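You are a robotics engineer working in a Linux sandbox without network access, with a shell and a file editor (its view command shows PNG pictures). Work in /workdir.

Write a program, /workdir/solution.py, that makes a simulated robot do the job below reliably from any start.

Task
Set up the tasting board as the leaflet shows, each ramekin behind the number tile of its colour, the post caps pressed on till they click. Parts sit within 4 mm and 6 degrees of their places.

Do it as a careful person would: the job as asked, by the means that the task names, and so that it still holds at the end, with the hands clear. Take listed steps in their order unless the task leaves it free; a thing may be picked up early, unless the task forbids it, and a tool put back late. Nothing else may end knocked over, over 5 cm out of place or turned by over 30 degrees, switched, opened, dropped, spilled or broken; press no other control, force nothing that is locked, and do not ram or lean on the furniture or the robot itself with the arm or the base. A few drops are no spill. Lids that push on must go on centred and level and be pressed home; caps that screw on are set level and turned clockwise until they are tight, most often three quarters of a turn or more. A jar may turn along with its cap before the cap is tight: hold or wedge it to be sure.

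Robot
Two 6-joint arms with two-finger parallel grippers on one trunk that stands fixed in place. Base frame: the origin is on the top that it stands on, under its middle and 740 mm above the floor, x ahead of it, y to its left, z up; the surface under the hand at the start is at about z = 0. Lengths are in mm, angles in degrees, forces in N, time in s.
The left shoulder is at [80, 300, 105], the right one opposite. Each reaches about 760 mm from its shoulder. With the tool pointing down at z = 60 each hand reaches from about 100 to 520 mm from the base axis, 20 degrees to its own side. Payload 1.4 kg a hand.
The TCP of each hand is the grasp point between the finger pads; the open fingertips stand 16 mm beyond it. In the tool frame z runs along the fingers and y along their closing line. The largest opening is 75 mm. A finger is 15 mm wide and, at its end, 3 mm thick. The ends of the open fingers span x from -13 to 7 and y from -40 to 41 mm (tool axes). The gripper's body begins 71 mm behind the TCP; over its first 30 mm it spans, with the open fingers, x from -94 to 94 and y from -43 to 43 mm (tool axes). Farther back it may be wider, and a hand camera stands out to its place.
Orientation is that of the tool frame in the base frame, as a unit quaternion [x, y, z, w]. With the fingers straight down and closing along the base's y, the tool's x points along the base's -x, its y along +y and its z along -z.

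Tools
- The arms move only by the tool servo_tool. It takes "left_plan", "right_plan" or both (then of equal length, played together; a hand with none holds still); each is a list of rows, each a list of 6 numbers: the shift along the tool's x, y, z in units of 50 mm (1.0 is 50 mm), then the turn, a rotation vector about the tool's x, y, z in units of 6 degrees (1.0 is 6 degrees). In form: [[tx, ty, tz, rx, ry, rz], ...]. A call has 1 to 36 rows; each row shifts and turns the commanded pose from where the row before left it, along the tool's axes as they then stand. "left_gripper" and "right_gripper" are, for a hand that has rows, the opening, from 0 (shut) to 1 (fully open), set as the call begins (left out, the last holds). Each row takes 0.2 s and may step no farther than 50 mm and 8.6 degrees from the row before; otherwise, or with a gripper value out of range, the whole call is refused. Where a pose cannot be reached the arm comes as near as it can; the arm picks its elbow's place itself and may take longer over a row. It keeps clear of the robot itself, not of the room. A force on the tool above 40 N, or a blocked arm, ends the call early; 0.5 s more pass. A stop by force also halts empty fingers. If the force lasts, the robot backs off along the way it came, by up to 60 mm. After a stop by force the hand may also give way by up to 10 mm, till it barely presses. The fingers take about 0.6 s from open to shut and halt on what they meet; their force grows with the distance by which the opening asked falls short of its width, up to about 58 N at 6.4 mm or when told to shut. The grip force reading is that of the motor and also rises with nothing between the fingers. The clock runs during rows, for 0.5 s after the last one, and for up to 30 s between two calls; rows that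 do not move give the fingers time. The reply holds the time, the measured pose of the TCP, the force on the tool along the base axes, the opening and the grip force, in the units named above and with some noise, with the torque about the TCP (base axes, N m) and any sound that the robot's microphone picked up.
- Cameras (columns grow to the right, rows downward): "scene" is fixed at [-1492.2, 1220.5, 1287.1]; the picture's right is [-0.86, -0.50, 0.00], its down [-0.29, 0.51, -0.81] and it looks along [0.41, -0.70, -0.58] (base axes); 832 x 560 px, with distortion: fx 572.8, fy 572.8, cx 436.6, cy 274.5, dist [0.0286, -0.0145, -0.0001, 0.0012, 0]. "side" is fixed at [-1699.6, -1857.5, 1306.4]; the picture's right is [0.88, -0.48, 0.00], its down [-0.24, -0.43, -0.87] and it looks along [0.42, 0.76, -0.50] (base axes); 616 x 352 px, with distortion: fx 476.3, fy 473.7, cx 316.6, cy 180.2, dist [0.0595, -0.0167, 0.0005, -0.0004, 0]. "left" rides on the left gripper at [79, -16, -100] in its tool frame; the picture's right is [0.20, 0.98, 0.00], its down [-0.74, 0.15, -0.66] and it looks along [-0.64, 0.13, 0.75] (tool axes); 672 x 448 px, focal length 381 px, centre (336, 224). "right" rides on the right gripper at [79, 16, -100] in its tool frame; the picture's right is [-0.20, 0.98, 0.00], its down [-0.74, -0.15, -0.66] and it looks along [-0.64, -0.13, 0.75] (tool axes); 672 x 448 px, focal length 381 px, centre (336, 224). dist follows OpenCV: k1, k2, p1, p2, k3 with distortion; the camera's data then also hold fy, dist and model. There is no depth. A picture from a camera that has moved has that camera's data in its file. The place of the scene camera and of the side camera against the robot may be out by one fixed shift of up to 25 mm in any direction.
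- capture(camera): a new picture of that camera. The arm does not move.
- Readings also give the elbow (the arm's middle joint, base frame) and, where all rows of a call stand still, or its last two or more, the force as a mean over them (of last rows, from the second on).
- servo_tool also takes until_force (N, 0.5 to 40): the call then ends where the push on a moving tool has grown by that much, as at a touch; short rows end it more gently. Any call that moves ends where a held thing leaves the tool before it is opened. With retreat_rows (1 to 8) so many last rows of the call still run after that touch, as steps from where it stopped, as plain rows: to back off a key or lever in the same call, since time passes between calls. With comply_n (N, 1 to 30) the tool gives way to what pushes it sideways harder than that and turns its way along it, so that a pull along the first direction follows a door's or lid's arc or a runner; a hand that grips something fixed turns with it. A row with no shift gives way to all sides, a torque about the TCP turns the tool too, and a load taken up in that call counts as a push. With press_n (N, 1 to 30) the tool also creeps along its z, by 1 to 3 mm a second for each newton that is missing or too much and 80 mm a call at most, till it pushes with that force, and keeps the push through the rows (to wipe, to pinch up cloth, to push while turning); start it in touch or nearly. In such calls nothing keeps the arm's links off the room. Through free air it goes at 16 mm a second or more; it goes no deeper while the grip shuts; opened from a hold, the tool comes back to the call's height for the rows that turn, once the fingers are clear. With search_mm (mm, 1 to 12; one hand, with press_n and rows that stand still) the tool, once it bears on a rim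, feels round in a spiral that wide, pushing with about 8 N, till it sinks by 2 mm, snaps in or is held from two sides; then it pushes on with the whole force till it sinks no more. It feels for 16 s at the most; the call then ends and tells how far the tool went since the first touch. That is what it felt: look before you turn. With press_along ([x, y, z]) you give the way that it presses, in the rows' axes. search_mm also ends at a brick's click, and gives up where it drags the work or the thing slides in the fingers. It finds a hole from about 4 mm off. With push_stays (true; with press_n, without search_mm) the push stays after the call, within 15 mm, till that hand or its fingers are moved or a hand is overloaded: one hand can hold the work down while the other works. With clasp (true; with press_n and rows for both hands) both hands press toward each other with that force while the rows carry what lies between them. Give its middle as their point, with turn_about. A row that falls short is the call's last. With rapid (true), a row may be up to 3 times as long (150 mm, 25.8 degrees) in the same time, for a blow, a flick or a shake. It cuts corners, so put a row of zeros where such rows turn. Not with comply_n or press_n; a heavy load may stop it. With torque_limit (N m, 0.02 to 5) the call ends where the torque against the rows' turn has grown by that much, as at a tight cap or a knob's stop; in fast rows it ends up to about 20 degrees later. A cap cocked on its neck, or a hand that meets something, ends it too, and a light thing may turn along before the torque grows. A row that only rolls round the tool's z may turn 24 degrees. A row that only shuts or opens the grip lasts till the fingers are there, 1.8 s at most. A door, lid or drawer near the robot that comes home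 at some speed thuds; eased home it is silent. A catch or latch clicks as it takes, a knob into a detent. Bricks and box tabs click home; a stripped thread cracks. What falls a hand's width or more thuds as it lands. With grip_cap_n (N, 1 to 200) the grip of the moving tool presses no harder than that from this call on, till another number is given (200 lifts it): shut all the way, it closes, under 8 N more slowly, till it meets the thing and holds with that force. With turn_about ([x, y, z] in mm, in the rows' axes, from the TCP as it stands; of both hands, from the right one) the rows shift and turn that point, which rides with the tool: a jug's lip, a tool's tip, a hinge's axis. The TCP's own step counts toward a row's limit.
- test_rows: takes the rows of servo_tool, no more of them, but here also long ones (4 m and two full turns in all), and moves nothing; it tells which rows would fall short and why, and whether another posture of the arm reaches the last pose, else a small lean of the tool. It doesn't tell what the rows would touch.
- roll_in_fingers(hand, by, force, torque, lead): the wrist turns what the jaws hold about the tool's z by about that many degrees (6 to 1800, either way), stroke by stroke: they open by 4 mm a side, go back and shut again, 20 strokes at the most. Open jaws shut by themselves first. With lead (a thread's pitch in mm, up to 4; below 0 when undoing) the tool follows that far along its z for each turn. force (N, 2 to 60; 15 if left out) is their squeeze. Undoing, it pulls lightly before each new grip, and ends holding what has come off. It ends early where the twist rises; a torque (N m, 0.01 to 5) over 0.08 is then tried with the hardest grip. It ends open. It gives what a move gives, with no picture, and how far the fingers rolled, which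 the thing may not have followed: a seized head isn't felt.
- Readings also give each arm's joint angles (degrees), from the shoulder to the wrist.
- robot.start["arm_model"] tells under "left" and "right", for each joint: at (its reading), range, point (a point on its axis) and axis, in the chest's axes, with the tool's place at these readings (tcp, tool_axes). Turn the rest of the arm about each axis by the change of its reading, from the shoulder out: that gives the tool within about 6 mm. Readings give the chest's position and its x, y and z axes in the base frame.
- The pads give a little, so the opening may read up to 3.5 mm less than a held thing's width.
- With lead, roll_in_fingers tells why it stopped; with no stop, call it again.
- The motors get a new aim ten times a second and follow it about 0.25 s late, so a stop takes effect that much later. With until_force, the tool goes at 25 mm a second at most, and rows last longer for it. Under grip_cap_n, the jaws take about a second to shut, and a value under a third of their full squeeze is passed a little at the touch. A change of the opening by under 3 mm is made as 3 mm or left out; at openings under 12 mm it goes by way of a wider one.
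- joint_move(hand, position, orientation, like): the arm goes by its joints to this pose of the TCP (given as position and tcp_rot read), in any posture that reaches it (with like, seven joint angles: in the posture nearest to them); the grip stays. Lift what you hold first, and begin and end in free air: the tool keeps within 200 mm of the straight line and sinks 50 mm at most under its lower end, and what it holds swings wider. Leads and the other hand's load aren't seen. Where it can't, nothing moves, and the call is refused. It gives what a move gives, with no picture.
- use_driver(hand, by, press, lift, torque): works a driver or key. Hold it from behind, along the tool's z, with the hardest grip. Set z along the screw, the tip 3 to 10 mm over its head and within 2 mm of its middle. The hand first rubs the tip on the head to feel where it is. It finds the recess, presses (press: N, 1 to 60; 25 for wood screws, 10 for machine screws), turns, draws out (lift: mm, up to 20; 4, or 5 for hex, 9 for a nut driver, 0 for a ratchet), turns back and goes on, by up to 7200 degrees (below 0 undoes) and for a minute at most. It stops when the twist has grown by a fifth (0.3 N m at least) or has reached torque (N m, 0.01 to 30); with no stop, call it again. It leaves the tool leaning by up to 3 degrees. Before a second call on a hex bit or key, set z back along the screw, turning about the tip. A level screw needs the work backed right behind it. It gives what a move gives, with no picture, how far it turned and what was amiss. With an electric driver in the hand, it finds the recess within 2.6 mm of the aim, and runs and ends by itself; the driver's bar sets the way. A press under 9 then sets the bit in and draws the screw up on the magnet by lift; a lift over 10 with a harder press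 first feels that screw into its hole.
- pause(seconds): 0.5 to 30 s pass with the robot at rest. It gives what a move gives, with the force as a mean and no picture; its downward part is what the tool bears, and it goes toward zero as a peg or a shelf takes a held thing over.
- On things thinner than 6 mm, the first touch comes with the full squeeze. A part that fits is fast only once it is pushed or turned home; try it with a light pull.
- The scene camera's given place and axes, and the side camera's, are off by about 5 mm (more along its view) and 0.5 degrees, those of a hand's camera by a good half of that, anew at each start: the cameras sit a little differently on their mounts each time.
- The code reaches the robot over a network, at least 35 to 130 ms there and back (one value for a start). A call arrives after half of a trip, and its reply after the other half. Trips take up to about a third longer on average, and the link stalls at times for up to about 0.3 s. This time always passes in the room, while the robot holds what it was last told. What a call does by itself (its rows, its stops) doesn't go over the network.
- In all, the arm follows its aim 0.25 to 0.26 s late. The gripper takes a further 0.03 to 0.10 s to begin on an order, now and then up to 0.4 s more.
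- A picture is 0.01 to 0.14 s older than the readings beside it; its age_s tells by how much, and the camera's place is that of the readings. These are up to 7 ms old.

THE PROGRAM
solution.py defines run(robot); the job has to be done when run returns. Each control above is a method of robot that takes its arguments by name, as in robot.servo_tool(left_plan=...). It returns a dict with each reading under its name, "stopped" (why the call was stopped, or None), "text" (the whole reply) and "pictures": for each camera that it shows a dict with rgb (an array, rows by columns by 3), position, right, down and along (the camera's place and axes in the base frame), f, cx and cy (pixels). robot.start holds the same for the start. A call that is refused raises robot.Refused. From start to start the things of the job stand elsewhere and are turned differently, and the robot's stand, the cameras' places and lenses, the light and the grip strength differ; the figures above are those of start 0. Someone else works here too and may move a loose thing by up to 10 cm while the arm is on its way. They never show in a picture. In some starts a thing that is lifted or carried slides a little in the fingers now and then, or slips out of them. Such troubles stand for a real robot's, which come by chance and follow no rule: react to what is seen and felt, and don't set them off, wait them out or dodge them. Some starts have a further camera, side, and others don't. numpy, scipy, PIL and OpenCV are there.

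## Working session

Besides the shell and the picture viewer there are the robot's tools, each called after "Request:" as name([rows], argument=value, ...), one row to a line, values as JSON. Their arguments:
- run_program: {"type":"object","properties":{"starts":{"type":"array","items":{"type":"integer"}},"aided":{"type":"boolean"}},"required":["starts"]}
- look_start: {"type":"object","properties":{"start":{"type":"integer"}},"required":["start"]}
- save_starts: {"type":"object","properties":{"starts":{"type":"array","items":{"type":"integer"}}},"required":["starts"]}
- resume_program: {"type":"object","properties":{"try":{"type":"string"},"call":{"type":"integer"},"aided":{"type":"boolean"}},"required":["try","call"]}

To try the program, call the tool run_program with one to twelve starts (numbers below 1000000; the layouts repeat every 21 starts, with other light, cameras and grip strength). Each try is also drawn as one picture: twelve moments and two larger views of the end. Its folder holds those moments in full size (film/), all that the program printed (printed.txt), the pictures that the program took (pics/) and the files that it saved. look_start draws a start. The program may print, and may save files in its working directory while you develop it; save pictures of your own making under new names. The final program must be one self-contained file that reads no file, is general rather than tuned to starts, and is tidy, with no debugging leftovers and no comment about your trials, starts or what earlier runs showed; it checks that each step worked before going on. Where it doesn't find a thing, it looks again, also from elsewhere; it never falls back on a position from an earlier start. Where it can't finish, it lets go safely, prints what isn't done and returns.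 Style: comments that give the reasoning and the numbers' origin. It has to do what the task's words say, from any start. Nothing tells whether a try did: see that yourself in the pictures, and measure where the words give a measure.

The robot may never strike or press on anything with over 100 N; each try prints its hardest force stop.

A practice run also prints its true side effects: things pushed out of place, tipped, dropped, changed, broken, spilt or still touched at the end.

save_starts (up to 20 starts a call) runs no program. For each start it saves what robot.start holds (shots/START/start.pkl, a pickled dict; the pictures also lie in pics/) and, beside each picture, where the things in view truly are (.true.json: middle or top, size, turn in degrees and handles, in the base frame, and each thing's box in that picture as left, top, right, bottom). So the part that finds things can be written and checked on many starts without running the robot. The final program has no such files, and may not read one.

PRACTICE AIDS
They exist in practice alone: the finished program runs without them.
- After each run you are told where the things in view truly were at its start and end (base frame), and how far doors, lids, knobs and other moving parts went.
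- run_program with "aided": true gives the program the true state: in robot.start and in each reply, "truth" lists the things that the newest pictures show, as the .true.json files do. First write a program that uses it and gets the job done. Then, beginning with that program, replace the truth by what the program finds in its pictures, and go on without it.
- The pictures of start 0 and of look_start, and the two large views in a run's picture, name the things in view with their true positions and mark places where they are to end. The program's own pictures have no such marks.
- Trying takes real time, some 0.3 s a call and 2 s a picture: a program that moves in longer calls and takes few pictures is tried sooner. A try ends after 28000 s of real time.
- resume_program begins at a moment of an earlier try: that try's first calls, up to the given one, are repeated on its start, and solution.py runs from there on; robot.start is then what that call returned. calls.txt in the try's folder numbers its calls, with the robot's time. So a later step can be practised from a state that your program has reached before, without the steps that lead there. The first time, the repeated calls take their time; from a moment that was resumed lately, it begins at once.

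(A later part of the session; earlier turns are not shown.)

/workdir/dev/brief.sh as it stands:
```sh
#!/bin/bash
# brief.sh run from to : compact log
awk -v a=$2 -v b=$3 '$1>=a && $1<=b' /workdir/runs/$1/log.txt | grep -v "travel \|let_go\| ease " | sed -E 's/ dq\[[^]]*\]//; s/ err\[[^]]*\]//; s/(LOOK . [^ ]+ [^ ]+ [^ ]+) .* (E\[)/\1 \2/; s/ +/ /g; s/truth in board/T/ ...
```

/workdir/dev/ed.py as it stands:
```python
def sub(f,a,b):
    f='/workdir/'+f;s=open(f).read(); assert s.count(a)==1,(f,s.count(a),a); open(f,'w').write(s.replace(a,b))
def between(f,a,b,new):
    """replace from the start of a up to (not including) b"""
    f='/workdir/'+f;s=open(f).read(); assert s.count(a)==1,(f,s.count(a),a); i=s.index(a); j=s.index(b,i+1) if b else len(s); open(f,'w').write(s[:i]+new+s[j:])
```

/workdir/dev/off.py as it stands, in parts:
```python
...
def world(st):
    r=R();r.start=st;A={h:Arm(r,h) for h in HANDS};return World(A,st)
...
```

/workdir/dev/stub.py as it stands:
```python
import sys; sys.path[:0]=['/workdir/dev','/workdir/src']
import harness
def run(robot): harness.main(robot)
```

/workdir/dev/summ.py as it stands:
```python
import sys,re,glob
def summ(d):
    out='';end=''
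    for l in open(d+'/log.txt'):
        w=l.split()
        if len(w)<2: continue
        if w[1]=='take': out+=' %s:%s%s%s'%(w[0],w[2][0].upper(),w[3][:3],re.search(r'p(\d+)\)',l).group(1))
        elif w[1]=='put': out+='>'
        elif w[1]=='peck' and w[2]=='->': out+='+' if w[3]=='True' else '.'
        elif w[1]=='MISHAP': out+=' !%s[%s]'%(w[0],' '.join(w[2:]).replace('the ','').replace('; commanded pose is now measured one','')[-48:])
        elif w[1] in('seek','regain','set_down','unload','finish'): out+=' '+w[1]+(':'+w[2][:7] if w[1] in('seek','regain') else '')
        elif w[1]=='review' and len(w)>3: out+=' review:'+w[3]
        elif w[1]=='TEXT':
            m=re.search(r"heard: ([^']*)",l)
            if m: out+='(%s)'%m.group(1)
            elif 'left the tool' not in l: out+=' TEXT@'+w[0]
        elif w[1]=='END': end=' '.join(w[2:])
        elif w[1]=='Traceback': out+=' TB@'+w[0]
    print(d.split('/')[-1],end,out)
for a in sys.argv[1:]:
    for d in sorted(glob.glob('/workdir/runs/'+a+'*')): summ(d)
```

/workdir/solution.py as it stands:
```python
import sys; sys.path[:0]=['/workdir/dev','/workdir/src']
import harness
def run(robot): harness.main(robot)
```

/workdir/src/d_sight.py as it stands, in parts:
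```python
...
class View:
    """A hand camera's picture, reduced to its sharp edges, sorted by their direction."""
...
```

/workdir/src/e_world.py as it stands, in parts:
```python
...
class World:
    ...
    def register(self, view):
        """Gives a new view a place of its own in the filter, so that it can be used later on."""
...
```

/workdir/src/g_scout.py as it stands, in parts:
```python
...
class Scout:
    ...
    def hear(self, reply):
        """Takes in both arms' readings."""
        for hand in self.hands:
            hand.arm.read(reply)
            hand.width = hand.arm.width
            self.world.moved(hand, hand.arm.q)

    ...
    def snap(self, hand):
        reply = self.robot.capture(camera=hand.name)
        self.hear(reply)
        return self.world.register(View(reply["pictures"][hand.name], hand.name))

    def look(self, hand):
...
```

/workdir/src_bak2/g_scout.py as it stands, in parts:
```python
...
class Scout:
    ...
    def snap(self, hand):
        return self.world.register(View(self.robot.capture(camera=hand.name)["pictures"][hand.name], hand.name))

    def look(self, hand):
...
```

Request:
run_program(starts=[0,1,2,3,4,5,6,7,8,9,10,11], aided=true)

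```text
start 0: the program ran to its end; ended at 16 s after 8 calls; force stops 0; side effects: none; picture: runs/018_start0/film.png
truly, at the start (base frame, mm): tasting board middle [449.0, 32.0, 12.0], turned -82.0 degrees; tasting ramekin middle [483.0, 275.0, 17.0], turned -99.0 degrees; number tile middle [250.0, 114.0, 23.0], turned -98.0 degrees; tasting spoon middle [441.0, -375.0, 70.0], turned -59.0 degrees; tasting ramekin middle [398.0, 273.0, 17.0], turned -71.0 degrees; number tile middle [229.0, -28.0, 23.0], turned -98.0 degrees; tasting spoon middle [493.0, -345.0, 70.0], turned -59.0 degrees; tasting ramekin middle [460.0, 357.0, 17.0], turned -81.0 degrees; number tile middle [260.0, 185.0, 23.0], turned -98.0 degrees; tasting spoon middle [544.0, -314.0, 70.0], turned -59.0 degrees; tasting ramekin middle [333.0, 373.0, 17.0], turned -88.0 degrees; number tile middle [239.0, 43.0, 23.0], turned -98.0 degrees; tasting spoon middle [596.0, -284.0, 70.0], turned -59.0 degrees; rail post middle [441.0, -183.0, 49.0], turned -87.0 degrees; rail post middle [512.0, -179.0, 49.0], turned -87.0 degrees; spoon rail middle [343.0, 16.0, 6.0], turned -84.0 degrees
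truly, at the end (base frame, mm): tasting board middle [449.0, 32.0, 12.0], turned -82.0 degrees; tasting ramekin middle [483.0, 275.0, 17.0], turned -99.0 degrees; number tile middle [250.0, 114.0, 23.0], turned -98.0 degrees; tasting spoon middle [441.0, -375.0, 70.0], turned -59.0 degrees; tasting ramekin middle [398.0, 273.0, 17.0], turned -71.0 degrees; number tile middle [229.0, -28.0, 23.0], turned -98.0 degrees; tasting spoon middle [493.0, -345.0, 70.0], turned -59.0 degrees; tasting ramekin middle [460.0, 357.0, 17.0], turned -81.0 degrees; number tile middle [260.0, 185.0, 23.0], turned -98.0 degrees; tasting spoon middle [544.0, -314.0, 70.0], turned -59.0 degrees; tasting ramekin middle [333.0, 373.0, 17.0], turned -88.0 degrees; number tile middle [239.0, 43.0, 23.0], turned -98.0 degrees; tasting spoon middle [596.0, -284.0, 70.0], turned -59.0 degrees; rail post middle [441.0, -183.0, 49.0], turned -87.0 degrees; rail post middle [512.0, -179.0, 49.0], turned -87.0 degrees; spoon rail middle [343.0, 16.0, 6.0], turned -84.0 degrees
ll
    if r['t']>CFG.get('tmax',2600): raise RuntimeError('dev cutoff')
       ~^^^^^
KeyError: 't'

start 1: the program ran to its end; ended at 15 s after 8 calls; force stops 0; side effects: none; picture: runs/018_start1/film.png
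truly, at the start (base frame, mm): tasting board middle [432.0, -46.0, 12.0], turned -102.0 degrees; tasting ramekin middle [539.0, 176.0, 17.0], turned -91.0 degrees; number tile middle [300.0, 62.0, 23.0], turned -107.0 degrees; tasting spoon middle [418.0, -393.0, 70.0], turned -118.0 degrees; tasting ramekin middle [414.0, 192.0, 17.0], turned -101.0 degrees; number tile middle [258.0, -76.0, 23.0], turned -107.0 degrees; tasting spoon middle [471.0, -421.0, 70.0], turned -118.0 degrees; tasting ramekin middle [585.0, 284.0, 17.0], turned -86.0 degrees; number tile middle [321.0, 131.0, 23.0], turned -107.0 degrees; tasting spoon middle [524.0, -448.0, 70.0], turned -118.0 degrees; tasting ramekin middle [471.0, 301.0, 17.0], turned -65.0 degrees; number tile middle [279.0, -7.0, 23.0], turned -107.0 degrees; tasting spoon middle [578.0, -476.0, 70.0], turned -118.0 degrees; rail post middle [372.0, -283.0, 49.0], turned -123.0 degrees; rail post middle [432.0, -322.0, 49.0], turned -123.0 degrees; spoon rail middle [182.0, 125.0, 6.0], turned -116.0 degrees
truly, at the end (base frame, mm): tasting board middle [432.0, -46.0, 12.0], turned -102.0 degrees; tasting ramekin middle [539.0, 176.0, 17.0], turned -91.0 degrees; number tile middle [300.0, 62.0, 23.0], turned -107.0 degrees; tasting spoon middle [418.0, -393.0, 70.0], turned -118.0 degrees; tasting ramekin middle [414.0, 192.0, 17.0], turned -101.0 degrees; number tile middle [258.0, -76.0, 23.0], turned -107.0 degrees; tasting spoon middle [471.0, -421.0, 70.0], turned -118.0 degrees; tasting ramekin middle [585.0, 284.0, 17.0], turned -86.0 degrees; number tile middle [321.0, 131.0, 23.0], turned -107.0 degrees; tasting spoon middle [524.0, -448.0, 70.0], turned -118.0 degrees; tasting ramekin middle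 [471.0, 301.0, 17.0], turned -65.0 degrees; number tile middle [279.0, -7.0, 23.0], turned -107.0 degrees; tasting spoon middle [578.0, -476.0, 70.0], turned -118.0 degrees; rail post middle [372.0, -283.0, 49.0], turned -123.0 degrees; rail post middle [432.0, -322.0, 49.0], turned -123.0 degrees; spoon rail middle [182.0, 125.0, 6.0], turned -116.0 degrees
ll
    if r['t']>CFG.get('tmax',2600): raise RuntimeError('dev cutoff')
       ~^^^^^
KeyError: 't'

start 2: the program ran to its end; ended at 15 s after 8 calls; force stops 0; side effects: none; picture: runs/018_start2/film.png
truly, at the start (base frame, mm): tasting board middle [428.0, -105.0, 12.0], turned -99.0 degrees; tasting ramekin middle [502.0, 129.0, 17.0], turned -128.0 degrees; number tile middle [277.0, -89.0, 23.0], turned -110.0 degrees; tasting spoon middle [200.0, -449.0, 70.0], turned -93.0 degrees; tasting ramekin middle [389.0, 138.0, 17.0], turned -101.0 degrees; number tile middle [228.0, -225.0, 23.0], turned -110.0 degrees; tasting spoon middle [259.0, -452.0, 70.0], turned -93.0 degrees; tasting ramekin middle [555.0, 237.0, 17.0], turned -104.0 degrees; number tile middle [301.0, -21.0, 23.0], turned -110.0 degrees; tasting spoon middle [319.0, -456.0, 70.0], turned -93.0 degrees; tasting ramekin middle [451.0, 243.0, 17.0], turned -106.0 degrees; number tile middle [253.0, -157.0, 23.0], turned -110.0 degrees; tasting spoon middle [379.0, -459.0, 70.0], turned -93.0 degrees; rail post middle [320.0, -370.0, 49.0], turned -94.0 degrees; rail post middle [392.0, -374.0, 49.0], turned -94.0 degrees; spoon rail middle [197.0, 84.0, 6.0], turned -103.0 degrees
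truly, at the end (base frame, mm): tasting board middle [428.0, -105.0, 12.0], turned -99.0 degrees; tasting ramekin middle [502.0, 129.0, 17.0], turned -128.0 degrees; number tile middle [277.0, -89.0, 23.0], turned -110.0 degrees; tasting spoon middle [200.0, -449.0, 70.0], turned -93.0 degrees; tasting ramekin middle [389.0, 138.0, 17.0], turned -101.0 degrees; number tile middle [228.0, -225.0, 23.0], turned -110.0 degrees; tasting spoon middle [259.0, -452.0, 70.0], turned -93.0 degrees; tasting ramekin middle [555.0, 237.0, 17.0], turned -104.0 degrees; number tile middle [301.0, -21.0, 23.0], turned -110.0 degrees; tasting spoon middle [319.0, -456.0, 70.0], turned -93.0 degrees; tasting ramekin middle [451.0, 243.0, 17.0], turned -106.0 degrees; number tile middle [253.0, -157.0, 23.0], turned -110.0 degrees; tasting spoon middle [379.0, -459.0, 70.0], turned -93.0 degrees; rail post middle [320.0, -370.0, 49.0], turned -94.0 degrees; rail post middle [392.0, -374.0, 49.0], turned -94.0 degrees; spoon rail middle [197.0, 84.0, 6.0], turned -103.0 degrees
ll
    if r['t']>CFG.get('tmax',2600): raise RuntimeError('dev cutoff')
       ~^^^^^
KeyError: 't'

start 3: the program ran to its end; ended at 15 s after 8 calls; force stops 0; side effects: none; picture: runs/018_start3/film.png
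truly, at the start (base frame, mm): tasting board middle [471.0, 95.0, 12.0], turned -100.0 degrees; tasting ramekin middle [560.0, 329.0, 17.0], turned -100.0 degrees; number tile middle [330.0, 118.0, 23.0], turned -106.0 degrees; tasting spoon middle [293.0, -181.0, 70.0], turned -98.0 degrees; tasting ramekin middle [327.0, 297.0, 17.0], turned -133.0 degrees; number tile middle [290.0, -20.0, 23.0], turned -106.0 degrees; tasting spoon middle [352.0, -190.0, 70.0], turned -98.0 degrees; tasting ramekin middle [684.0, 395.0, 17.0], turned -110.0 degrees; number tile middle [350.0, 187.0, 23.0], turned -106.0 degrees; tasting spoon middle [412.0, -198.0, 70.0], turned -98.0 degrees; tasting ramekin middle [463.0, 431.0, 17.0], turned -66.0 degrees; number tile middle [310.0, 49.0, 23.0], turned -106.0 degrees; tasting spoon middle [471.0, -206.0, 70.0], turned -98.0 degrees; rail post middle [372.0, -100.0, 49.0], turned -104.0 degrees; rail post middle [442.0, -117.0, 49.0], turned -104.0 degrees; spoon rail middle [221.0, 81.0, 6.0], turned 72.0 degrees
truly, at the end (base frame, mm): tasting board middle [471.0, 95.0, 12.0], turned -100.0 degrees; tasting ramekin middle [560.0, 329.0, 17.0], turned -100.0 degrees; number tile middle [330.0, 118.0, 23.0], turned -106.0 degrees; tasting spoon middle [293.0, -181.0, 70.0], turned -98.0 degrees; tasting ramekin middle [327.0, 297.0, 17.0], turned -133.0 degrees; number tile middle [290.0, -20.0, 23.0], turned -106.0 degrees; tasting spoon middle [352.0, -190.0, 70.0], turned -98.0 degrees; tasting ramekin middle [684.0, 395.0, 17.0], turned -110.0 degrees; number tile middle [350.0, 187.0, 23.0], turned -106.0 degrees; tasting spoon middle [412.0, -198.0, 70.0], turned -98.0 degrees; tasting ramekin middle [463.0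, 431.0, 17.0], turned -66.0 degrees; number tile middle [310.0, 49.0, 23.0], turned -106.0 degrees; tasting spoon middle [471.0, -206.0, 70.0], turned -98.0 degrees; rail post middle [372.0, -100.0, 49.0], turned -104.0 degrees; rail post middle [442.0, -117.0, 49.0], turned -104.0 degrees; spoon rail middle [221.0, 81.0, 6.0], turned 72.0 degrees
ll
    if r['t']>CFG.get('tmax',2600): raise RuntimeError('dev cutoff')
       ~^^^^^
KeyError: 't'

start 4: the program ran to its end; ended at 17 s after 8 calls; force stops 0; side effects: none; picture: runs/018_start4/film.png
truly, at the start (base frame, mm): tasting board middle [441.0, 168.0, 12.0], turned -98.0 degrees; tasting ramekin middle [504.0, 416.0, 17.0], turned -103.0 degrees; number tile middle [231.0, 251.0, 23.0], turned -83.0 degrees; tasting spoon middle [273.0, -109.0, 70.0], turned -128.0 degrees; tasting ramekin middle [411.0, 420.0, 17.0], turned -112.0 degrees; number tile middle [249.0, 108.0, 23.0], turned -83.0 degrees; tasting spoon middle [320.0, -147.0, 70.0], turned -128.0 degrees; tasting ramekin middle [589.0, 499.0, 17.0], turned -107.0 degrees; number tile middle [222.0, 323.0, 23.0], turned -83.0 degrees; tasting spoon middle [367.0, -184.0, 70.0], turned -128.0 degrees; tasting ramekin middle [438.0, 517.0, 17.0], turned -91.0 degrees; number tile middle [240.0, 180.0, 23.0], turned -83.0 degrees; tasting spoon middle [414.0, -221.0, 70.0], turned -128.0 degrees; rail post middle [339.0, -41.0, 49.0], turned -91.0 degrees; rail post middle [411.0, -42.0, 49.0], turned -91.0 degrees; spoon rail middle [334.0, 192.0, 6.0], turned -97.0 degrees
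truly, at the end (base frame, mm): tasting board middle [441.0, 168.0, 12.0], turned -98.0 degrees; tasting ramekin middle [504.0, 416.0, 17.0], turned -103.0 degrees; number tile middle [231.0, 251.0, 23.0], turned -83.0 degrees; tasting spoon middle [273.0, -109.0, 70.0], turned -128.0 degrees; tasting ramekin middle [411.0, 420.0, 17.0], turned -112.0 degrees; number tile middle [249.0, 108.0, 23.0], turned -83.0 degrees; tasting spoon middle [320.0, -147.0, 70.0], turned -128.0 degrees; tasting ramekin middle [589.0, 499.0, 17.0], turned -107.0 degrees; number tile middle [222.0, 323.0, 23.0], turned -83.0 degrees; tasting spoon middle [367.0, -184.0, 70.0], turned -128.0 degrees; tasting ramekin middle [438.0, 517.0, 17.0], turned -91.0 degrees; number tile middle [240.0, 180.0, 23.0], turned -83.0 degrees; tasting spoon middle [414.0, -221.0, 70.0], turned -128.0 degrees; rail post middle [339.0, -41.0, 49.0], turned -91.0 degrees; rail post middle [411.0, -42.0, 49.0], turned -91.0 degrees; spoon rail middle [334.0, 192.0, 6.0], turned -97.0 degrees
ll
    if r['t']>CFG.get('tmax',2600): raise RuntimeError('dev cutoff')
       ~^^^^^
KeyError: 't'

start 5: the program ran to its end; ended at 16 s after 8 calls; force stops 0; side effects: none; picture: runs/018_start5/film.png
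truly, at the start (base frame, mm): tasting board middle [412.0, 14.0, 12.0], turned -93.0 degrees; tasting ramekin middle [465.0, 253.0, 17.0], turned -74.0 degrees; number tile middle [226.0, -34.0, 23.0], turned -107.0 degrees; tasting spoon middle [324.0, -327.0, 70.0], turned -102.0 degrees; tasting ramekin middle [349.0, 247.0, 17.0], turned -63.0 degrees; tasting spoon middle [383.0, -340.0, 70.0], turned -102.0 degrees; tasting ramekin middle [478.0, 360.0, 17.0], turned -86.0 degrees; number tile middle [247.0, 35.0, 23.0], turned -107.0 degrees; tasting spoon middle [442.0, -352.0, 70.0], turned -102.0 degrees; tasting ramekin middle [384.0, 361.0, 17.0], turned -98.0 degrees; number tile middle [204.0, -103.0, 23.0], turned -107.0 degrees; tasting spoon middle [500.0, -365.0, 70.0], turned -102.0 degrees; rail post middle [314.0, -212.0, 49.0], turned -128.0 degrees; rail post middle [371.0, -256.0, 49.0], turned -128.0 degrees; spoon rail middle [298.0, 21.0, 6.0], turned -93.0 degrees; post cap middle [260.0, 219.0, 9.0], turned -88.0 degrees
truly, at the end (base frame, mm): tasting board middle [412.0, 14.0, 12.0], turned -93.0 degrees; tasting ramekin middle [465.0, 253.0, 17.0], turned -74.0 degrees; number tile middle [226.0, -34.0, 23.0], turned -107.0 degrees; tasting spoon middle [324.0, -327.0, 70.0], turned -102.0 degrees; tasting ramekin middle [349.0, 247.0, 17.0], turned -63.0 degrees; tasting spoon middle [383.0, -340.0, 70.0], turned -102.0 degrees; tasting ramekin middle [478.0, 360.0, 17.0], turned -86.0 degrees; number tile middle [247.0, 35.0, 23.0], turned -107.0 degrees; tasting spoon middle [442.0, -352.0, 70.0], turned -102.0 degrees; tasting ramekin middle [384.0, 361.0, 17.0], turned -98.0 degrees; number tile middle [204.0, -103.0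, 23.0], turned -107.0 degrees; tasting spoon middle [500.0, -365.0, 70.0], turned -102.0 degrees; rail post middle [314.0, -212.0, 49.0], turned -128.0 degrees; rail post middle [371.0, -256.0, 49.0], turned -128.0 degrees; spoon rail middle [298.0, 21.0, 6.0], turned -93.0 degrees; post cap middle [260.0, 219.0, 9.0], turned -88.0 degrees
ll
    if r['t']>CFG.get('tmax',2600): raise RuntimeError('dev cutoff')
       ~^^^^^
KeyError: 't'

start 6: the program ran to its end; ended at 16 s after 8 calls; force stops 0; side effects: none; picture: runs/018_start6/film.png
truly, at the start (base frame, mm): tasting board middle [440.0, -16.0, 12.0], turned -106.0 degrees; tasting ramekin middle [526.0, 213.0, 17.0], turned -107.0 degrees; number tile middle [283.0, 86.0, 23.0], turned -107.0 degrees; tasting spoon middle [231.0, -369.0, 70.0], turned -89.0 degrees; tasting ramekin middle [433.0, 215.0, 17.0], turned -103.0 degrees; number tile middle [242.0, -52.0, 23.0], turned -107.0 degrees; tasting spoon middle [291.0, -368.0, 70.0], turned -89.0 degrees; tasting ramekin middle [631.0, 251.0, 17.0], turned -132.0 degrees; tasting spoon middle [350.0, -367.0, 70.0], turned -89.0 degrees; tasting ramekin middle [523.0, 302.0, 17.0], turned -80.0 degrees; number tile middle [262.0, 17.0, 23.0], turned -107.0 degrees; tasting spoon middle [410.0, -366.0, 70.0], turned -89.0 degrees; rail post middle [244.0, -216.0, 49.0], turned -92.0 degrees; rail post middle [316.0, -218.0, 49.0], turned -92.0 degrees; spoon rail middle [325.0, 12.0, 6.0], turned -100.0 degrees; post cap middle [319.0, 239.0, 9.0], turned -133.0 degrees
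truly, at the end (base frame, mm): tasting board middle [440.0, -16.0, 12.0], turned -106.0 degrees; tasting ramekin middle [526.0, 213.0, 17.0], turned -107.0 degrees; number tile middle [283.0, 86.0, 23.0], turned -107.0 degrees; tasting spoon middle [231.0, -369.0, 70.0], turned -89.0 degrees; tasting ramekin middle [433.0, 215.0, 17.0], turned -103.0 degrees; number tile middle [242.0, -52.0, 23.0], turned -107.0 degrees; tasting spoon middle [291.0, -368.0, 70.0], turned -89.0 degrees; tasting ramekin middle [631.0, 251.0, 17.0], turned -132.0 degrees; number tile middle [303.0, 155.0, 23.0], turned -107.0 degrees; tasting spoon middle [350.0, -367.0, 70.0], turned -89.0 degrees; tasting ramekin middle [523.0, 302.0, 17.0], turned -80.0 degrees; number tile middle [262.0, 17.0, 23.0], turned -107.0 degrees; tasting spoon middle [410.0, -366.0, 70.0], turned -89.0 degrees; rail post middle [244.0, -216.0, 49.0], turned -92.0 degrees; rail post middle [316.0, -218.0, 49.0], turned -92.0 degrees; spoon rail middle [325.0, 12.0, 6.0], turned -100.0 degrees
ll
    if r['t']>CFG.get('tmax',2600): raise RuntimeError('dev cutoff')
       ~^^^^^
KeyError: 't'

start 7: the program ran to its end; ended at 16 s after 8 calls; force stops 0; side effects: none; picture: runs/018_start7/film.png
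truly, at the start (base frame, mm): tasting board middle [334.0, -21.0, 12.0], turned -92.0 degrees; tasting ramekin middle [390.0, 204.0, 17.0], turned -92.0 degrees; number tile middle [210.0, 0.0, 23.0], turned -98.0 degrees; tasting spoon middle [339.0, -400.0, 70.0], turned -86.0 degrees; tasting ramekin middle [301.0, 211.0, 17.0], turned -94.0 degrees; number tile middle [190.0, -143.0, 23.0], turned -98.0 degrees; tasting spoon middle [399.0, -395.0, 70.0], turned -86.0 degrees; tasting ramekin middle [434.0, 309.0, 17.0], turned -66.0 degrees; number tile middle [220.0, 71.0, 23.0], turned -98.0 degrees; tasting spoon middle [459.0, -391.0, 70.0], turned -86.0 degrees; tasting ramekin middle [285.0, 300.0, 17.0], turned -85.0 degrees; number tile middle [200.0, -71.0, 23.0], turned -98.0 degrees; tasting spoon middle [519.0, -386.0, 70.0], turned -86.0 degrees; rail post middle [335.0, -293.0, 49.0], turned -96.0 degrees; rail post middle [406.0, -301.0, 49.0], turned -96.0 degrees; spoon rail middle [108.0, -41.0, 6.0], turned 95.0 degrees
truly, at the end (base frame, mm): tasting board middle [334.0, -21.0, 12.0], turned -92.0 degrees; tasting ramekin middle [390.0, 204.0, 17.0], turned -92.0 degrees; number tile middle [210.0, 0.0, 23.0], turned -98.0 degrees; tasting spoon middle [339.0, -400.0, 70.0], turned -86.0 degrees; tasting ramekin middle [301.0, 211.0, 17.0], turned -94.0 degrees; number tile middle [190.0, -143.0, 23.0], turned -98.0 degrees; tasting spoon middle [399.0, -395.0, 70.0], turned -86.0 degrees; tasting ramekin middle [434.0, 309.0, 17.0], turned -66.0 degrees; tasting spoon middle [459.0, -391.0, 70.0], turned -86.0 degrees; tasting ramekin middle [285.0, 300.0, 17.0], turned -85.0 degrees; number tile middle [200.0, -71.0, 23.0],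 turned -98.0 degrees; tasting spoon middle [519.0, -386.0, 70.0], turned -86.0 degrees; rail post middle [335.0, -293.0, 49.0], turned -96.0 degrees; rail post middle [406.0, -301.0, 49.0], turned -96.0 degrees; spoon rail middle [108.0, -41.0, 6.0], turned 95.0 degrees; post cap middle [349.0, 278.0, 9.0], turned -85.0 degrees
ll
    if r['t']>CFG.get('tmax',2600): raise RuntimeError('dev cutoff')
       ~^^^^^
KeyError: 't'

start 8: the program ran to its end; ended at 16 s after 8 calls; force stops 0; side effects: none; picture: runs/018_start8/film.png
truly, at the start (base frame, mm): tasting board middle [362.0, 23.0, 12.0], turned -90.0 degrees; tasting ramekin middle [414.0, 266.0, 17.0], turned -92.0 degrees; number tile middle [201.0, 26.0, 23.0], turned -94.0 degrees; tasting spoon middle [255.0, -367.0, 70.0], turned -63.0 degrees; tasting ramekin middle [334.0, 273.0, 17.0], turned -115.0 degrees; number tile middle [191.0, -118.0, 23.0], turned -94.0 degrees; tasting spoon middle [310.0, -341.0, 70.0], turned -63.0 degrees; tasting ramekin middle [513.0, 350.0, 17.0], turned -124.0 degrees; number tile middle [205.0, 98.0, 23.0], turned -94.0 degrees; tasting spoon middle [363.0, -312.0, 70.0], turned -63.0 degrees; tasting ramekin middle [411.0, 363.0, 17.0], turned -62.0 degrees; number tile middle [196.0, -46.0, 23.0], turned -94.0 degrees; tasting spoon middle [417.0, -288.0, 70.0], turned -3.0 degrees; rail post middle [283.0, -205.0, 49.0], turned -94.0 degrees; rail post middle [355.0, -209.0, 49.0], turned -94.0 degrees; spoon rail middle [249.0, 64.0, 6.0], turned -93.0 degrees
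truly, at the end (base frame, mm): tasting board middle [362.0, 23.0, 12.0], turned -90.0 degrees; tasting ramekin middle [414.0, 266.0, 17.0], turned -92.0 degrees; number tile middle [201.0, 26.0, 23.0], turned -94.0 degrees; tasting spoon middle [255.0, -367.0, 70.0], turned -63.0 degrees; tasting ramekin middle [334.0, 273.0, 17.0], turned -115.0 degrees; number tile middle [191.0, -118.0, 23.0], turned -94.0 degrees; tasting spoon middle [310.0, -341.0, 70.0], turned -63.0 degrees; tasting ramekin middle [513.0, 350.0, 17.0], turned -124.0 degrees; number tile middle [205.0, 98.0, 23.0], turned -94.0 degrees; tasting spoon middle [363.0, -313.0, 70.0], turned -63.0 degrees; tasting ramekin middle [411.0, 363.0, 17.0], turned -62.0 degrees; number tile middle [196.0, -46.0, 23.0], turned -94.0 degrees; tasting spoon middle [417.0, -288.0, 70.0], turned -3.0 degrees; rail post middle [283.0, -205.0, 49.0], turned -94.0 degrees; rail post middle [355.0, -209.0, 49.0], turned -94.0 degrees; spoon rail middle [249.0, 64.0, 6.0], turned -93.0 degrees
ll
    if r['t']>CFG.get('tmax',2600): raise RuntimeError('dev cutoff')
       ~^^^^^
KeyError: 't'

start 9: the program ran to its end; ended at 16 s after 8 calls; force stops 0; side effects: none; picture: runs/018_start9/film.png
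truly, at the start (base frame, mm): tasting board middle [444.0, 54.0, 12.0], turned -77.0 degrees; tasting ramekin middle [436.0, 287.0, 17.0], turned -79.0 degrees; number tile middle [256.0, -20.0, 23.0], turned -85.0 degrees; tasting spoon middle [357.0, -388.0, 70.0], turned -50.0 degrees; tasting ramekin middle [352.0, 274.0, 17.0], turned -73.0 degrees; number tile middle [270.0, -163.0, 23.0], turned -85.0 degrees; tasting spoon middle [403.0, -349.0, 70.0], turned -50.0 degrees; tasting ramekin middle [479.0, 381.0, 17.0], turned -86.0 degrees; number tile middle [249.0, 52.0, 23.0], turned -85.0 degrees; tasting spoon middle [449.0, -310.0, 70.0], turned -50.0 degrees; tasting ramekin middle [311.0, 379.0, 17.0], turned -82.0 degrees; number tile middle [263.0, -91.0, 23.0], turned -85.0 degrees; tasting spoon middle [494.0, -271.0, 70.0], turned -50.0 degrees; rail post middle [423.0, -195.0, 49.0], turned -97.0 degrees; rail post middle [495.0, -203.0, 49.0], turned -97.0 degrees; spoon rail middle [309.0, 14.0, 6.0], turned -77.0 degrees
truly, at the end (base frame, mm): tasting board middle [444.0, 54.0, 12.0], turned -77.0 degrees; tasting ramekin middle [436.0, 287.0, 17.0], turned -79.0 degrees; number tile middle [256.0, -20.0, 23.0], turned -85.0 degrees; tasting spoon middle [357.0, -388.0, 70.0], turned -50.0 degrees; tasting ramekin middle [352.0, 274.0, 17.0], turned -73.0 degrees; number tile middle [270.0, -163.0, 23.0], turned -85.0 degrees; tasting spoon middle [403.0, -349.0, 70.0], turned -50.0 degrees; tasting ramekin middle [479.0, 381.0, 17.0], turned -86.0 degrees; number tile middle [249.0, 52.0, 23.0], turned -85.0 degrees; tasting spoon middle [449.0, -310.0, 70.0], turned -50.0 degrees; tasting ramekin middle [311.0, 379.0, 17.0],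 turned -82.0 degrees; number tile middle [263.0, -91.0, 23.0], turned -85.0 degrees; tasting spoon middle [494.0, -271.0, 70.0], turned -50.0 degrees; rail post middle [423.0, -195.0, 49.0], turned -97.0 degrees; rail post middle [495.0, -203.0, 49.0], turned -97.0 degrees; spoon rail middle [309.0, 14.0, 6.0], turned -77.0 degrees
ll
    if r['t']>CFG.get('tmax',2600): raise RuntimeError('dev cutoff')
       ~^^^^^
KeyError: 't'

start 10: the program ran to its end; ended at 16 s after 8 calls; force stops 0; side effects: none; picture: runs/018_start10/film.png
truly, at the start (base frame, mm): tasting board middle [445.0, -30.0, 12.0], turned -91.0 degrees; tasting ramekin middle [502.0, 216.0, 17.0], turned -91.0 degrees; number tile middle [244.0, 73.0, 23.0], turned -88.0 degrees; tasting spoon middle [417.0, -370.0, 70.0], turned -105.0 degrees; tasting ramekin middle [414.0, 206.0, 17.0], turned 144.0 degrees; number tile middle [248.0, -71.0, 23.0], turned -88.0 degrees; tasting spoon middle [475.0, -386.0, 70.0], turned -105.0 degrees; tasting ramekin middle [525.0, 305.0, 17.0], turned -92.0 degrees; number tile middle [242.0, 145.0, 23.0], turned -88.0 degrees; tasting spoon middle [533.0, -401.0, 70.0], turned -105.0 degrees; tasting ramekin middle [377.0, 326.0, 17.0], turned -81.0 degrees; number tile middle [246.0, 1.0, 23.0], turned -88.0 degrees; tasting spoon middle [590.0, -417.0, 70.0], turned -105.0 degrees; rail post middle [332.0, -269.0, 49.0], turned -99.0 degrees; rail post middle [403.0, -280.0, 49.0], turned -99.0 degrees; spoon rail middle [318.0, -30.0, 6.0], turned -99.0 degrees
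truly, at the end (base frame, mm): tasting board middle [445.0, -30.0, 12.0], turned -91.0 degrees; tasting ramekin middle [502.0, 216.0, 17.0], turned -91.0 degrees; number tile middle [244.0, 73.0, 23.0], turned -88.0 degrees; tasting spoon middle [417.0, -370.0, 70.0], turned -105.0 degrees; tasting ramekin middle [414.0, 206.0, 17.0], turned 144.0 degrees; number tile middle [248.0, -71.0, 23.0], turned -88.0 degrees; tasting spoon middle [475.0, -386.0, 70.0], turned -105.0 degrees; tasting ramekin middle [525.0, 305.0, 17.0], turned -92.0 degrees; number tile middle [242.0, 145.0, 23.0], turned -88.0 degrees; tasting spoon middle [533.0, -401.0, 70.0], turned -105.0 degrees; tasting ramekin middle [377.0, 326.0, 17.0], turned -81.0 degrees; number tile middle [246.0, 1.0, 23.0], turned -88.0 degrees; tasting spoon middle [590.0, -417.0, 70.0], turned -105.0 degrees; rail post middle [332.0, -269.0, 49.0], turned -99.0 degrees; rail post middle [403.0, -280.0, 49.0], turned -99.0 degrees; spoon rail middle [318.0, -30.0, 6.0], turned -99.0 degrees
ll
    if r['t']>CFG.get('tmax',2600): raise RuntimeError('dev cutoff')
       ~^^^^^
KeyError: 't'

start 11: the program ran to its end; ended at 16 s after 8 calls; force stops 0; side effects: none; picture: runs/018_start11/film.png
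truly, at the start (base frame, mm): tasting board middle [425.0, 42.0, 12.0], turned -78.0 degrees; tasting ramekin middle [413.0, 279.0, 17.0], turned -93.0 degrees; number tile middle [227.0, 48.0, 23.0], turned -99.0 degrees; tasting spoon middle [344.0, -341.0, 70.0], turned -91.0 degrees; tasting ramekin middle [295.0, 244.0, 17.0], turned -67.0 degrees; number tile middle [204.0, -95.0, 23.0], turned -99.0 degrees; tasting spoon middle [404.0, -342.0, 70.0], turned -91.0 degrees; tasting ramekin middle [489.0, 387.0, 17.0], turned -98.0 degrees; number tile middle [239.0, 119.0, 23.0], turned -99.0 degrees; tasting spoon middle [464.0, -342.0, 70.0], turned -91.0 degrees; tasting ramekin middle [351.0, 351.0, 17.0], turned -63.0 degrees; number tile middle [216.0, -23.0, 23.0], turned -99.0 degrees; tasting spoon middle [524.0, -343.0, 70.0], turned -91.0 degrees; rail post middle [424.0, -249.0, 49.0], turned -63.0 degrees; rail post middle [488.0, -216.0, 49.0], turned -63.0 degrees; spoon rail middle [325.0, -1.0, 6.0], turned -79.0 degrees
truly, at the end (base frame, mm): tasting board middle [425.0, 42.0, 12.0], turned -78.0 degrees; tasting ramekin middle [413.0, 279.0, 17.0], turned -93.0 degrees; number tile middle [227.0, 48.0, 23.0], turned -99.0 degrees; tasting spoon middle [344.0, -341.0, 70.0], turned -91.0 degrees; tasting ramekin middle [295.0, 244.0, 17.0], turned -67.0 degrees; number tile middle [204.0, -95.0, 23.0], turned -99.0 degrees; tasting spoon middle [404.0, -342.0, 70.0], turned -91.0 degrees; tasting ramekin middle [489.0, 387.0, 17.0], turned -98.0 degrees; number tile middle [239.0, 119.0, 23.0], turned -99.0 degrees; tasting spoon middle [464.0, -342.0, 70.0], turned -91.0 degrees; tasting ramekin middle [351.0, 351.0, 17.0], turned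 -63.0 degrees; number tile middle [216.0, -23.0, 23.0], turned -99.0 degrees; tasting spoon middle [524.0, -343.0, 70.0], turned -91.0 degrees; rail post middle [424.0, -249.0, 49.0], turned -63.0 degrees; rail post middle [488.0, -216.0, 49.0], turned -63.0 degrees; spoon rail middle [325.0, -1.0, 6.0], turned -79.0 degrees
ll
    if r['t']>CFG.get('tmax',2600): raise RuntimeError('dev cutoff')
       ~^^^^^
KeyError: 't'
```

```bash
cd /workdir && python3 - <<'EOF'
import sys; sys.path.insert(0,'dev')
from ed import *
sub('dev/summ.py',"    print(d.split('/')[-1],end,out)","    out=re.sub(r'( !\\d+(\\[[^]]*\\]))( !\\d+\\2)+',r'\\1*',out)\n    print(d.split('_')[-1],end.split(' wait')[0],out)")
EOF
python3 dev/summ.py 018
```

```text
start0 t=16 real=18  TB@8
start1 t=15 real=18  TB@8
start10 t=16 real=18  TB@8
start11 t=16 real=17  TB@8
start2 t=15 real=18  TB@8
start3 t=15 real=17  TB@8
start4 t=17 real=19  TB@8
start5 t=16 real=19  TB@8
start6 t=16 real=19  TB@8
start7 t=16 real=18  TB@8
start8 t=16 real=18  TB@8
start9 t=16 real=19  TB@8
```

```bash
cd /workdir && python3 - <<'EOF'
import sys; sys.path.insert(0,'dev')
from ed import *
sub('src/g_scout.py','''        reply = self.robot.capture(camera=hand.name)
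        self.hear(reply)
        return self.world.register(View(reply["pictures"][hand.name], hand.name))
''','''        return self.world.register(View(self.robot.capture(camera=hand.name)["pictures"][hand.name], hand.name))
''')
sub('dev/harness.py',"if r['t']>CFG","if s.last['t']>CFG")
EOF
rm -rf runs/018_*; sed 's/main(robot)/main(robot,tmax=170)/' dev/stub.py > dev/smoke.py; cp dev/smoke.py solution.py
```

```text
(no output)
```

Request:
run_program(starts=[7], aided=true)

```text
start 7: the program ran to its end; ended at 174 s after 91 calls; force stops 0; side effects: flight cup1 is still touched; picture: runs/019_start7/film.png
truly, at the start (base frame, mm): tasting board middle [334.0, -21.0, 12.0], turned -92.0 degrees; tasting ramekin middle [390.0, 204.0, 17.0], turned -92.0 degrees; number tile middle [210.0, 0.0, 23.0], turned -98.0 degrees; tasting spoon middle [339.0, -400.0, 70.0], turned -86.0 degrees; tasting ramekin middle [301.0, 211.0, 17.0], turned -94.0 degrees; number tile middle [190.0, -143.0, 23.0], turned -98.0 degrees; tasting spoon middle [399.0, -395.0, 70.0], turned -86.0 degrees; tasting ramekin middle [434.0, 309.0, 17.0], turned -66.0 degrees; number tile middle [220.0, 71.0, 23.0], turned -98.0 degrees; tasting spoon middle [459.0, -391.0, 70.0], turned -86.0 degrees; tasting ramekin middle [285.0, 300.0, 17.0], turned -85.0 degrees; number tile middle [200.0, -71.0, 23.0], turned -98.0 degrees; tasting spoon middle [519.0, -386.0, 70.0], turned -86.0 degrees; rail post middle [335.0, -293.0, 49.0], turned -96.0 degrees; rail post middle [406.0, -301.0, 49.0], turned -96.0 degrees; spoon rail middle [108.0, -41.0, 6.0], turned 95.0 degrees
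truly, at the end (base frame, mm): tasting board middle [334.0, -21.0, 12.0], turned -92.0 degrees; tasting ramekin middle [332.0, 94.0, 33.0], turned -110.0 degrees; number tile middle [210.0, 0.0, 23.0], turned -98.0 degrees; tasting spoon middle [339.0, -400.0, 70.0], turned -86.0 degrees; tasting ramekin middle [331.0, 14.0, 51.0], turned -127.0 degrees; number tile middle [190.0, -143.0, 23.0], turned -98.0 degrees; tasting spoon middle [399.0, -395.0, 70.0], turned -86.0 degrees; tasting ramekin middle [327.0, -58.0, 33.0], turned -113.0 degrees; number tile middle [220.0, 71.0, 23.0], turned -98.0 degrees; tasting spoon middle [459.0, -391.0, 70.0], turned -86.0 degrees; tasting ramekin middle [285.0, 300.0, 17.0], turned -85.0 degrees; number tile middle [200.0, -71.0, 23.0], turned -98.0 degrees; tasting spoon middle [519.0, -386.0, 70.0], turned -86.0 degrees; rail post middle [335.0, -293.0, 49.0], turned -96.0 degrees; rail post middle [406.0, -301.0, 49.0], turned -96.0 degrees; spoon rail middle [108.0, -41.0, 6.0], turned 95.0 degrees

                                         ^^^^^^^^^^^^^^^^^^^^^^^^^^^^^^^^
RuntimeError: dev cutoff
```

```bash
cd /workdir && python3 dev/summ.py 019; dev/brief.sh 019_start7 40 56 110; cp dev/stub.py solution.py
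```

```text
start7 t=174 real=226  30:Lram11>+ 53:Lram11>+ 80:Lram12> TB@91
 40 put left ramekin0 at[-114. -6. 16.]
 41 l follow n3 F [-2 2 -3] E[-1.44 -0.28 17.95 | -0.09 0.16 0.00]
 42 LOOK l board:192/201 ramekin1:27/30 spoonS:19/20 E[-2.46 -0.19 18.83 | 0.03 0.75 0.00] sig[0.18 0.12 0.18]
 42 T [-113.83 -6.98 52. ] yaw -17.0 est [-114.38 -8.22 51.88]
 43 l follow n1 F [ 0 0 -1] E[1.23 -0.55 12.61 | -0.06 -0.64 -0.00]
 44 LOOK l board:183/192 ramekin1:24/26 spoonS:16/19 E[1.25 -0.31 12.29 | -0.09 -0.71 -0.00] sig[0.17 0.12 0.1
 44 T [-112.93 -3.94 45. ] yaw -17.0 est [-113.46 -5.07 45.34]
 44 peck left ramekin0 at[-114. -6. 16.] 8
 45 l follow n1 F [-6 3 2] E[-1.92 1.09 -0.03 | 0.63 1.32 0.00]
 45 peck -> True
 46 l follow n1 F [ 5 -6 2] E[-0.97 0.65 1.09 | 0.25 0.29 -0.00]
 47 l push 4 F [-3 2 6] E[-2.24 0.86 -0.82 | 0.19 0.28 0.00]
 49 LOOK l board:168/184 ramekin1:33/38 spoonS:18/19 E[-1.61 0.90 1.04 | 0.24 -0.14 0.00] sig[0.25 0.15 0.18]
 49 T [-114.86 -6.01 33. ] yaw -18.0 est [-115.23 -7.38 34.09]
 51 l grip (67.7,) -> 68.0 F [ 0 0 -1] E[0.00 -0.00 -0.00 | -0.00 0.00 0.00]
 52 l follow n3 F [1 0 0] E[0.00 -0.00 -0.00 | -0.00 0.00 0.00]
 53 LOOK l board:212/223 ramekin0:72/99 ramekin1:26/29 E[-0.45 0.40 -0.00 | -0.04 -0.04 -0.00] sig[0.12 0.11 0
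 53 T [-114.86 -6.01 33. ] yaw -18.0 est [-114.51 -6.34 33.05]
 53 ==== PLAN ramekin t=100 real=124 wait=109 pics=18
 53 take left ramekin2 grip(w52 p11)
 54 l follow n5 F [ 2 1 -1] 
 55 LOOK l ramekin2:98/137 
 56 l follow n2 F [-2 0 -1] 
```

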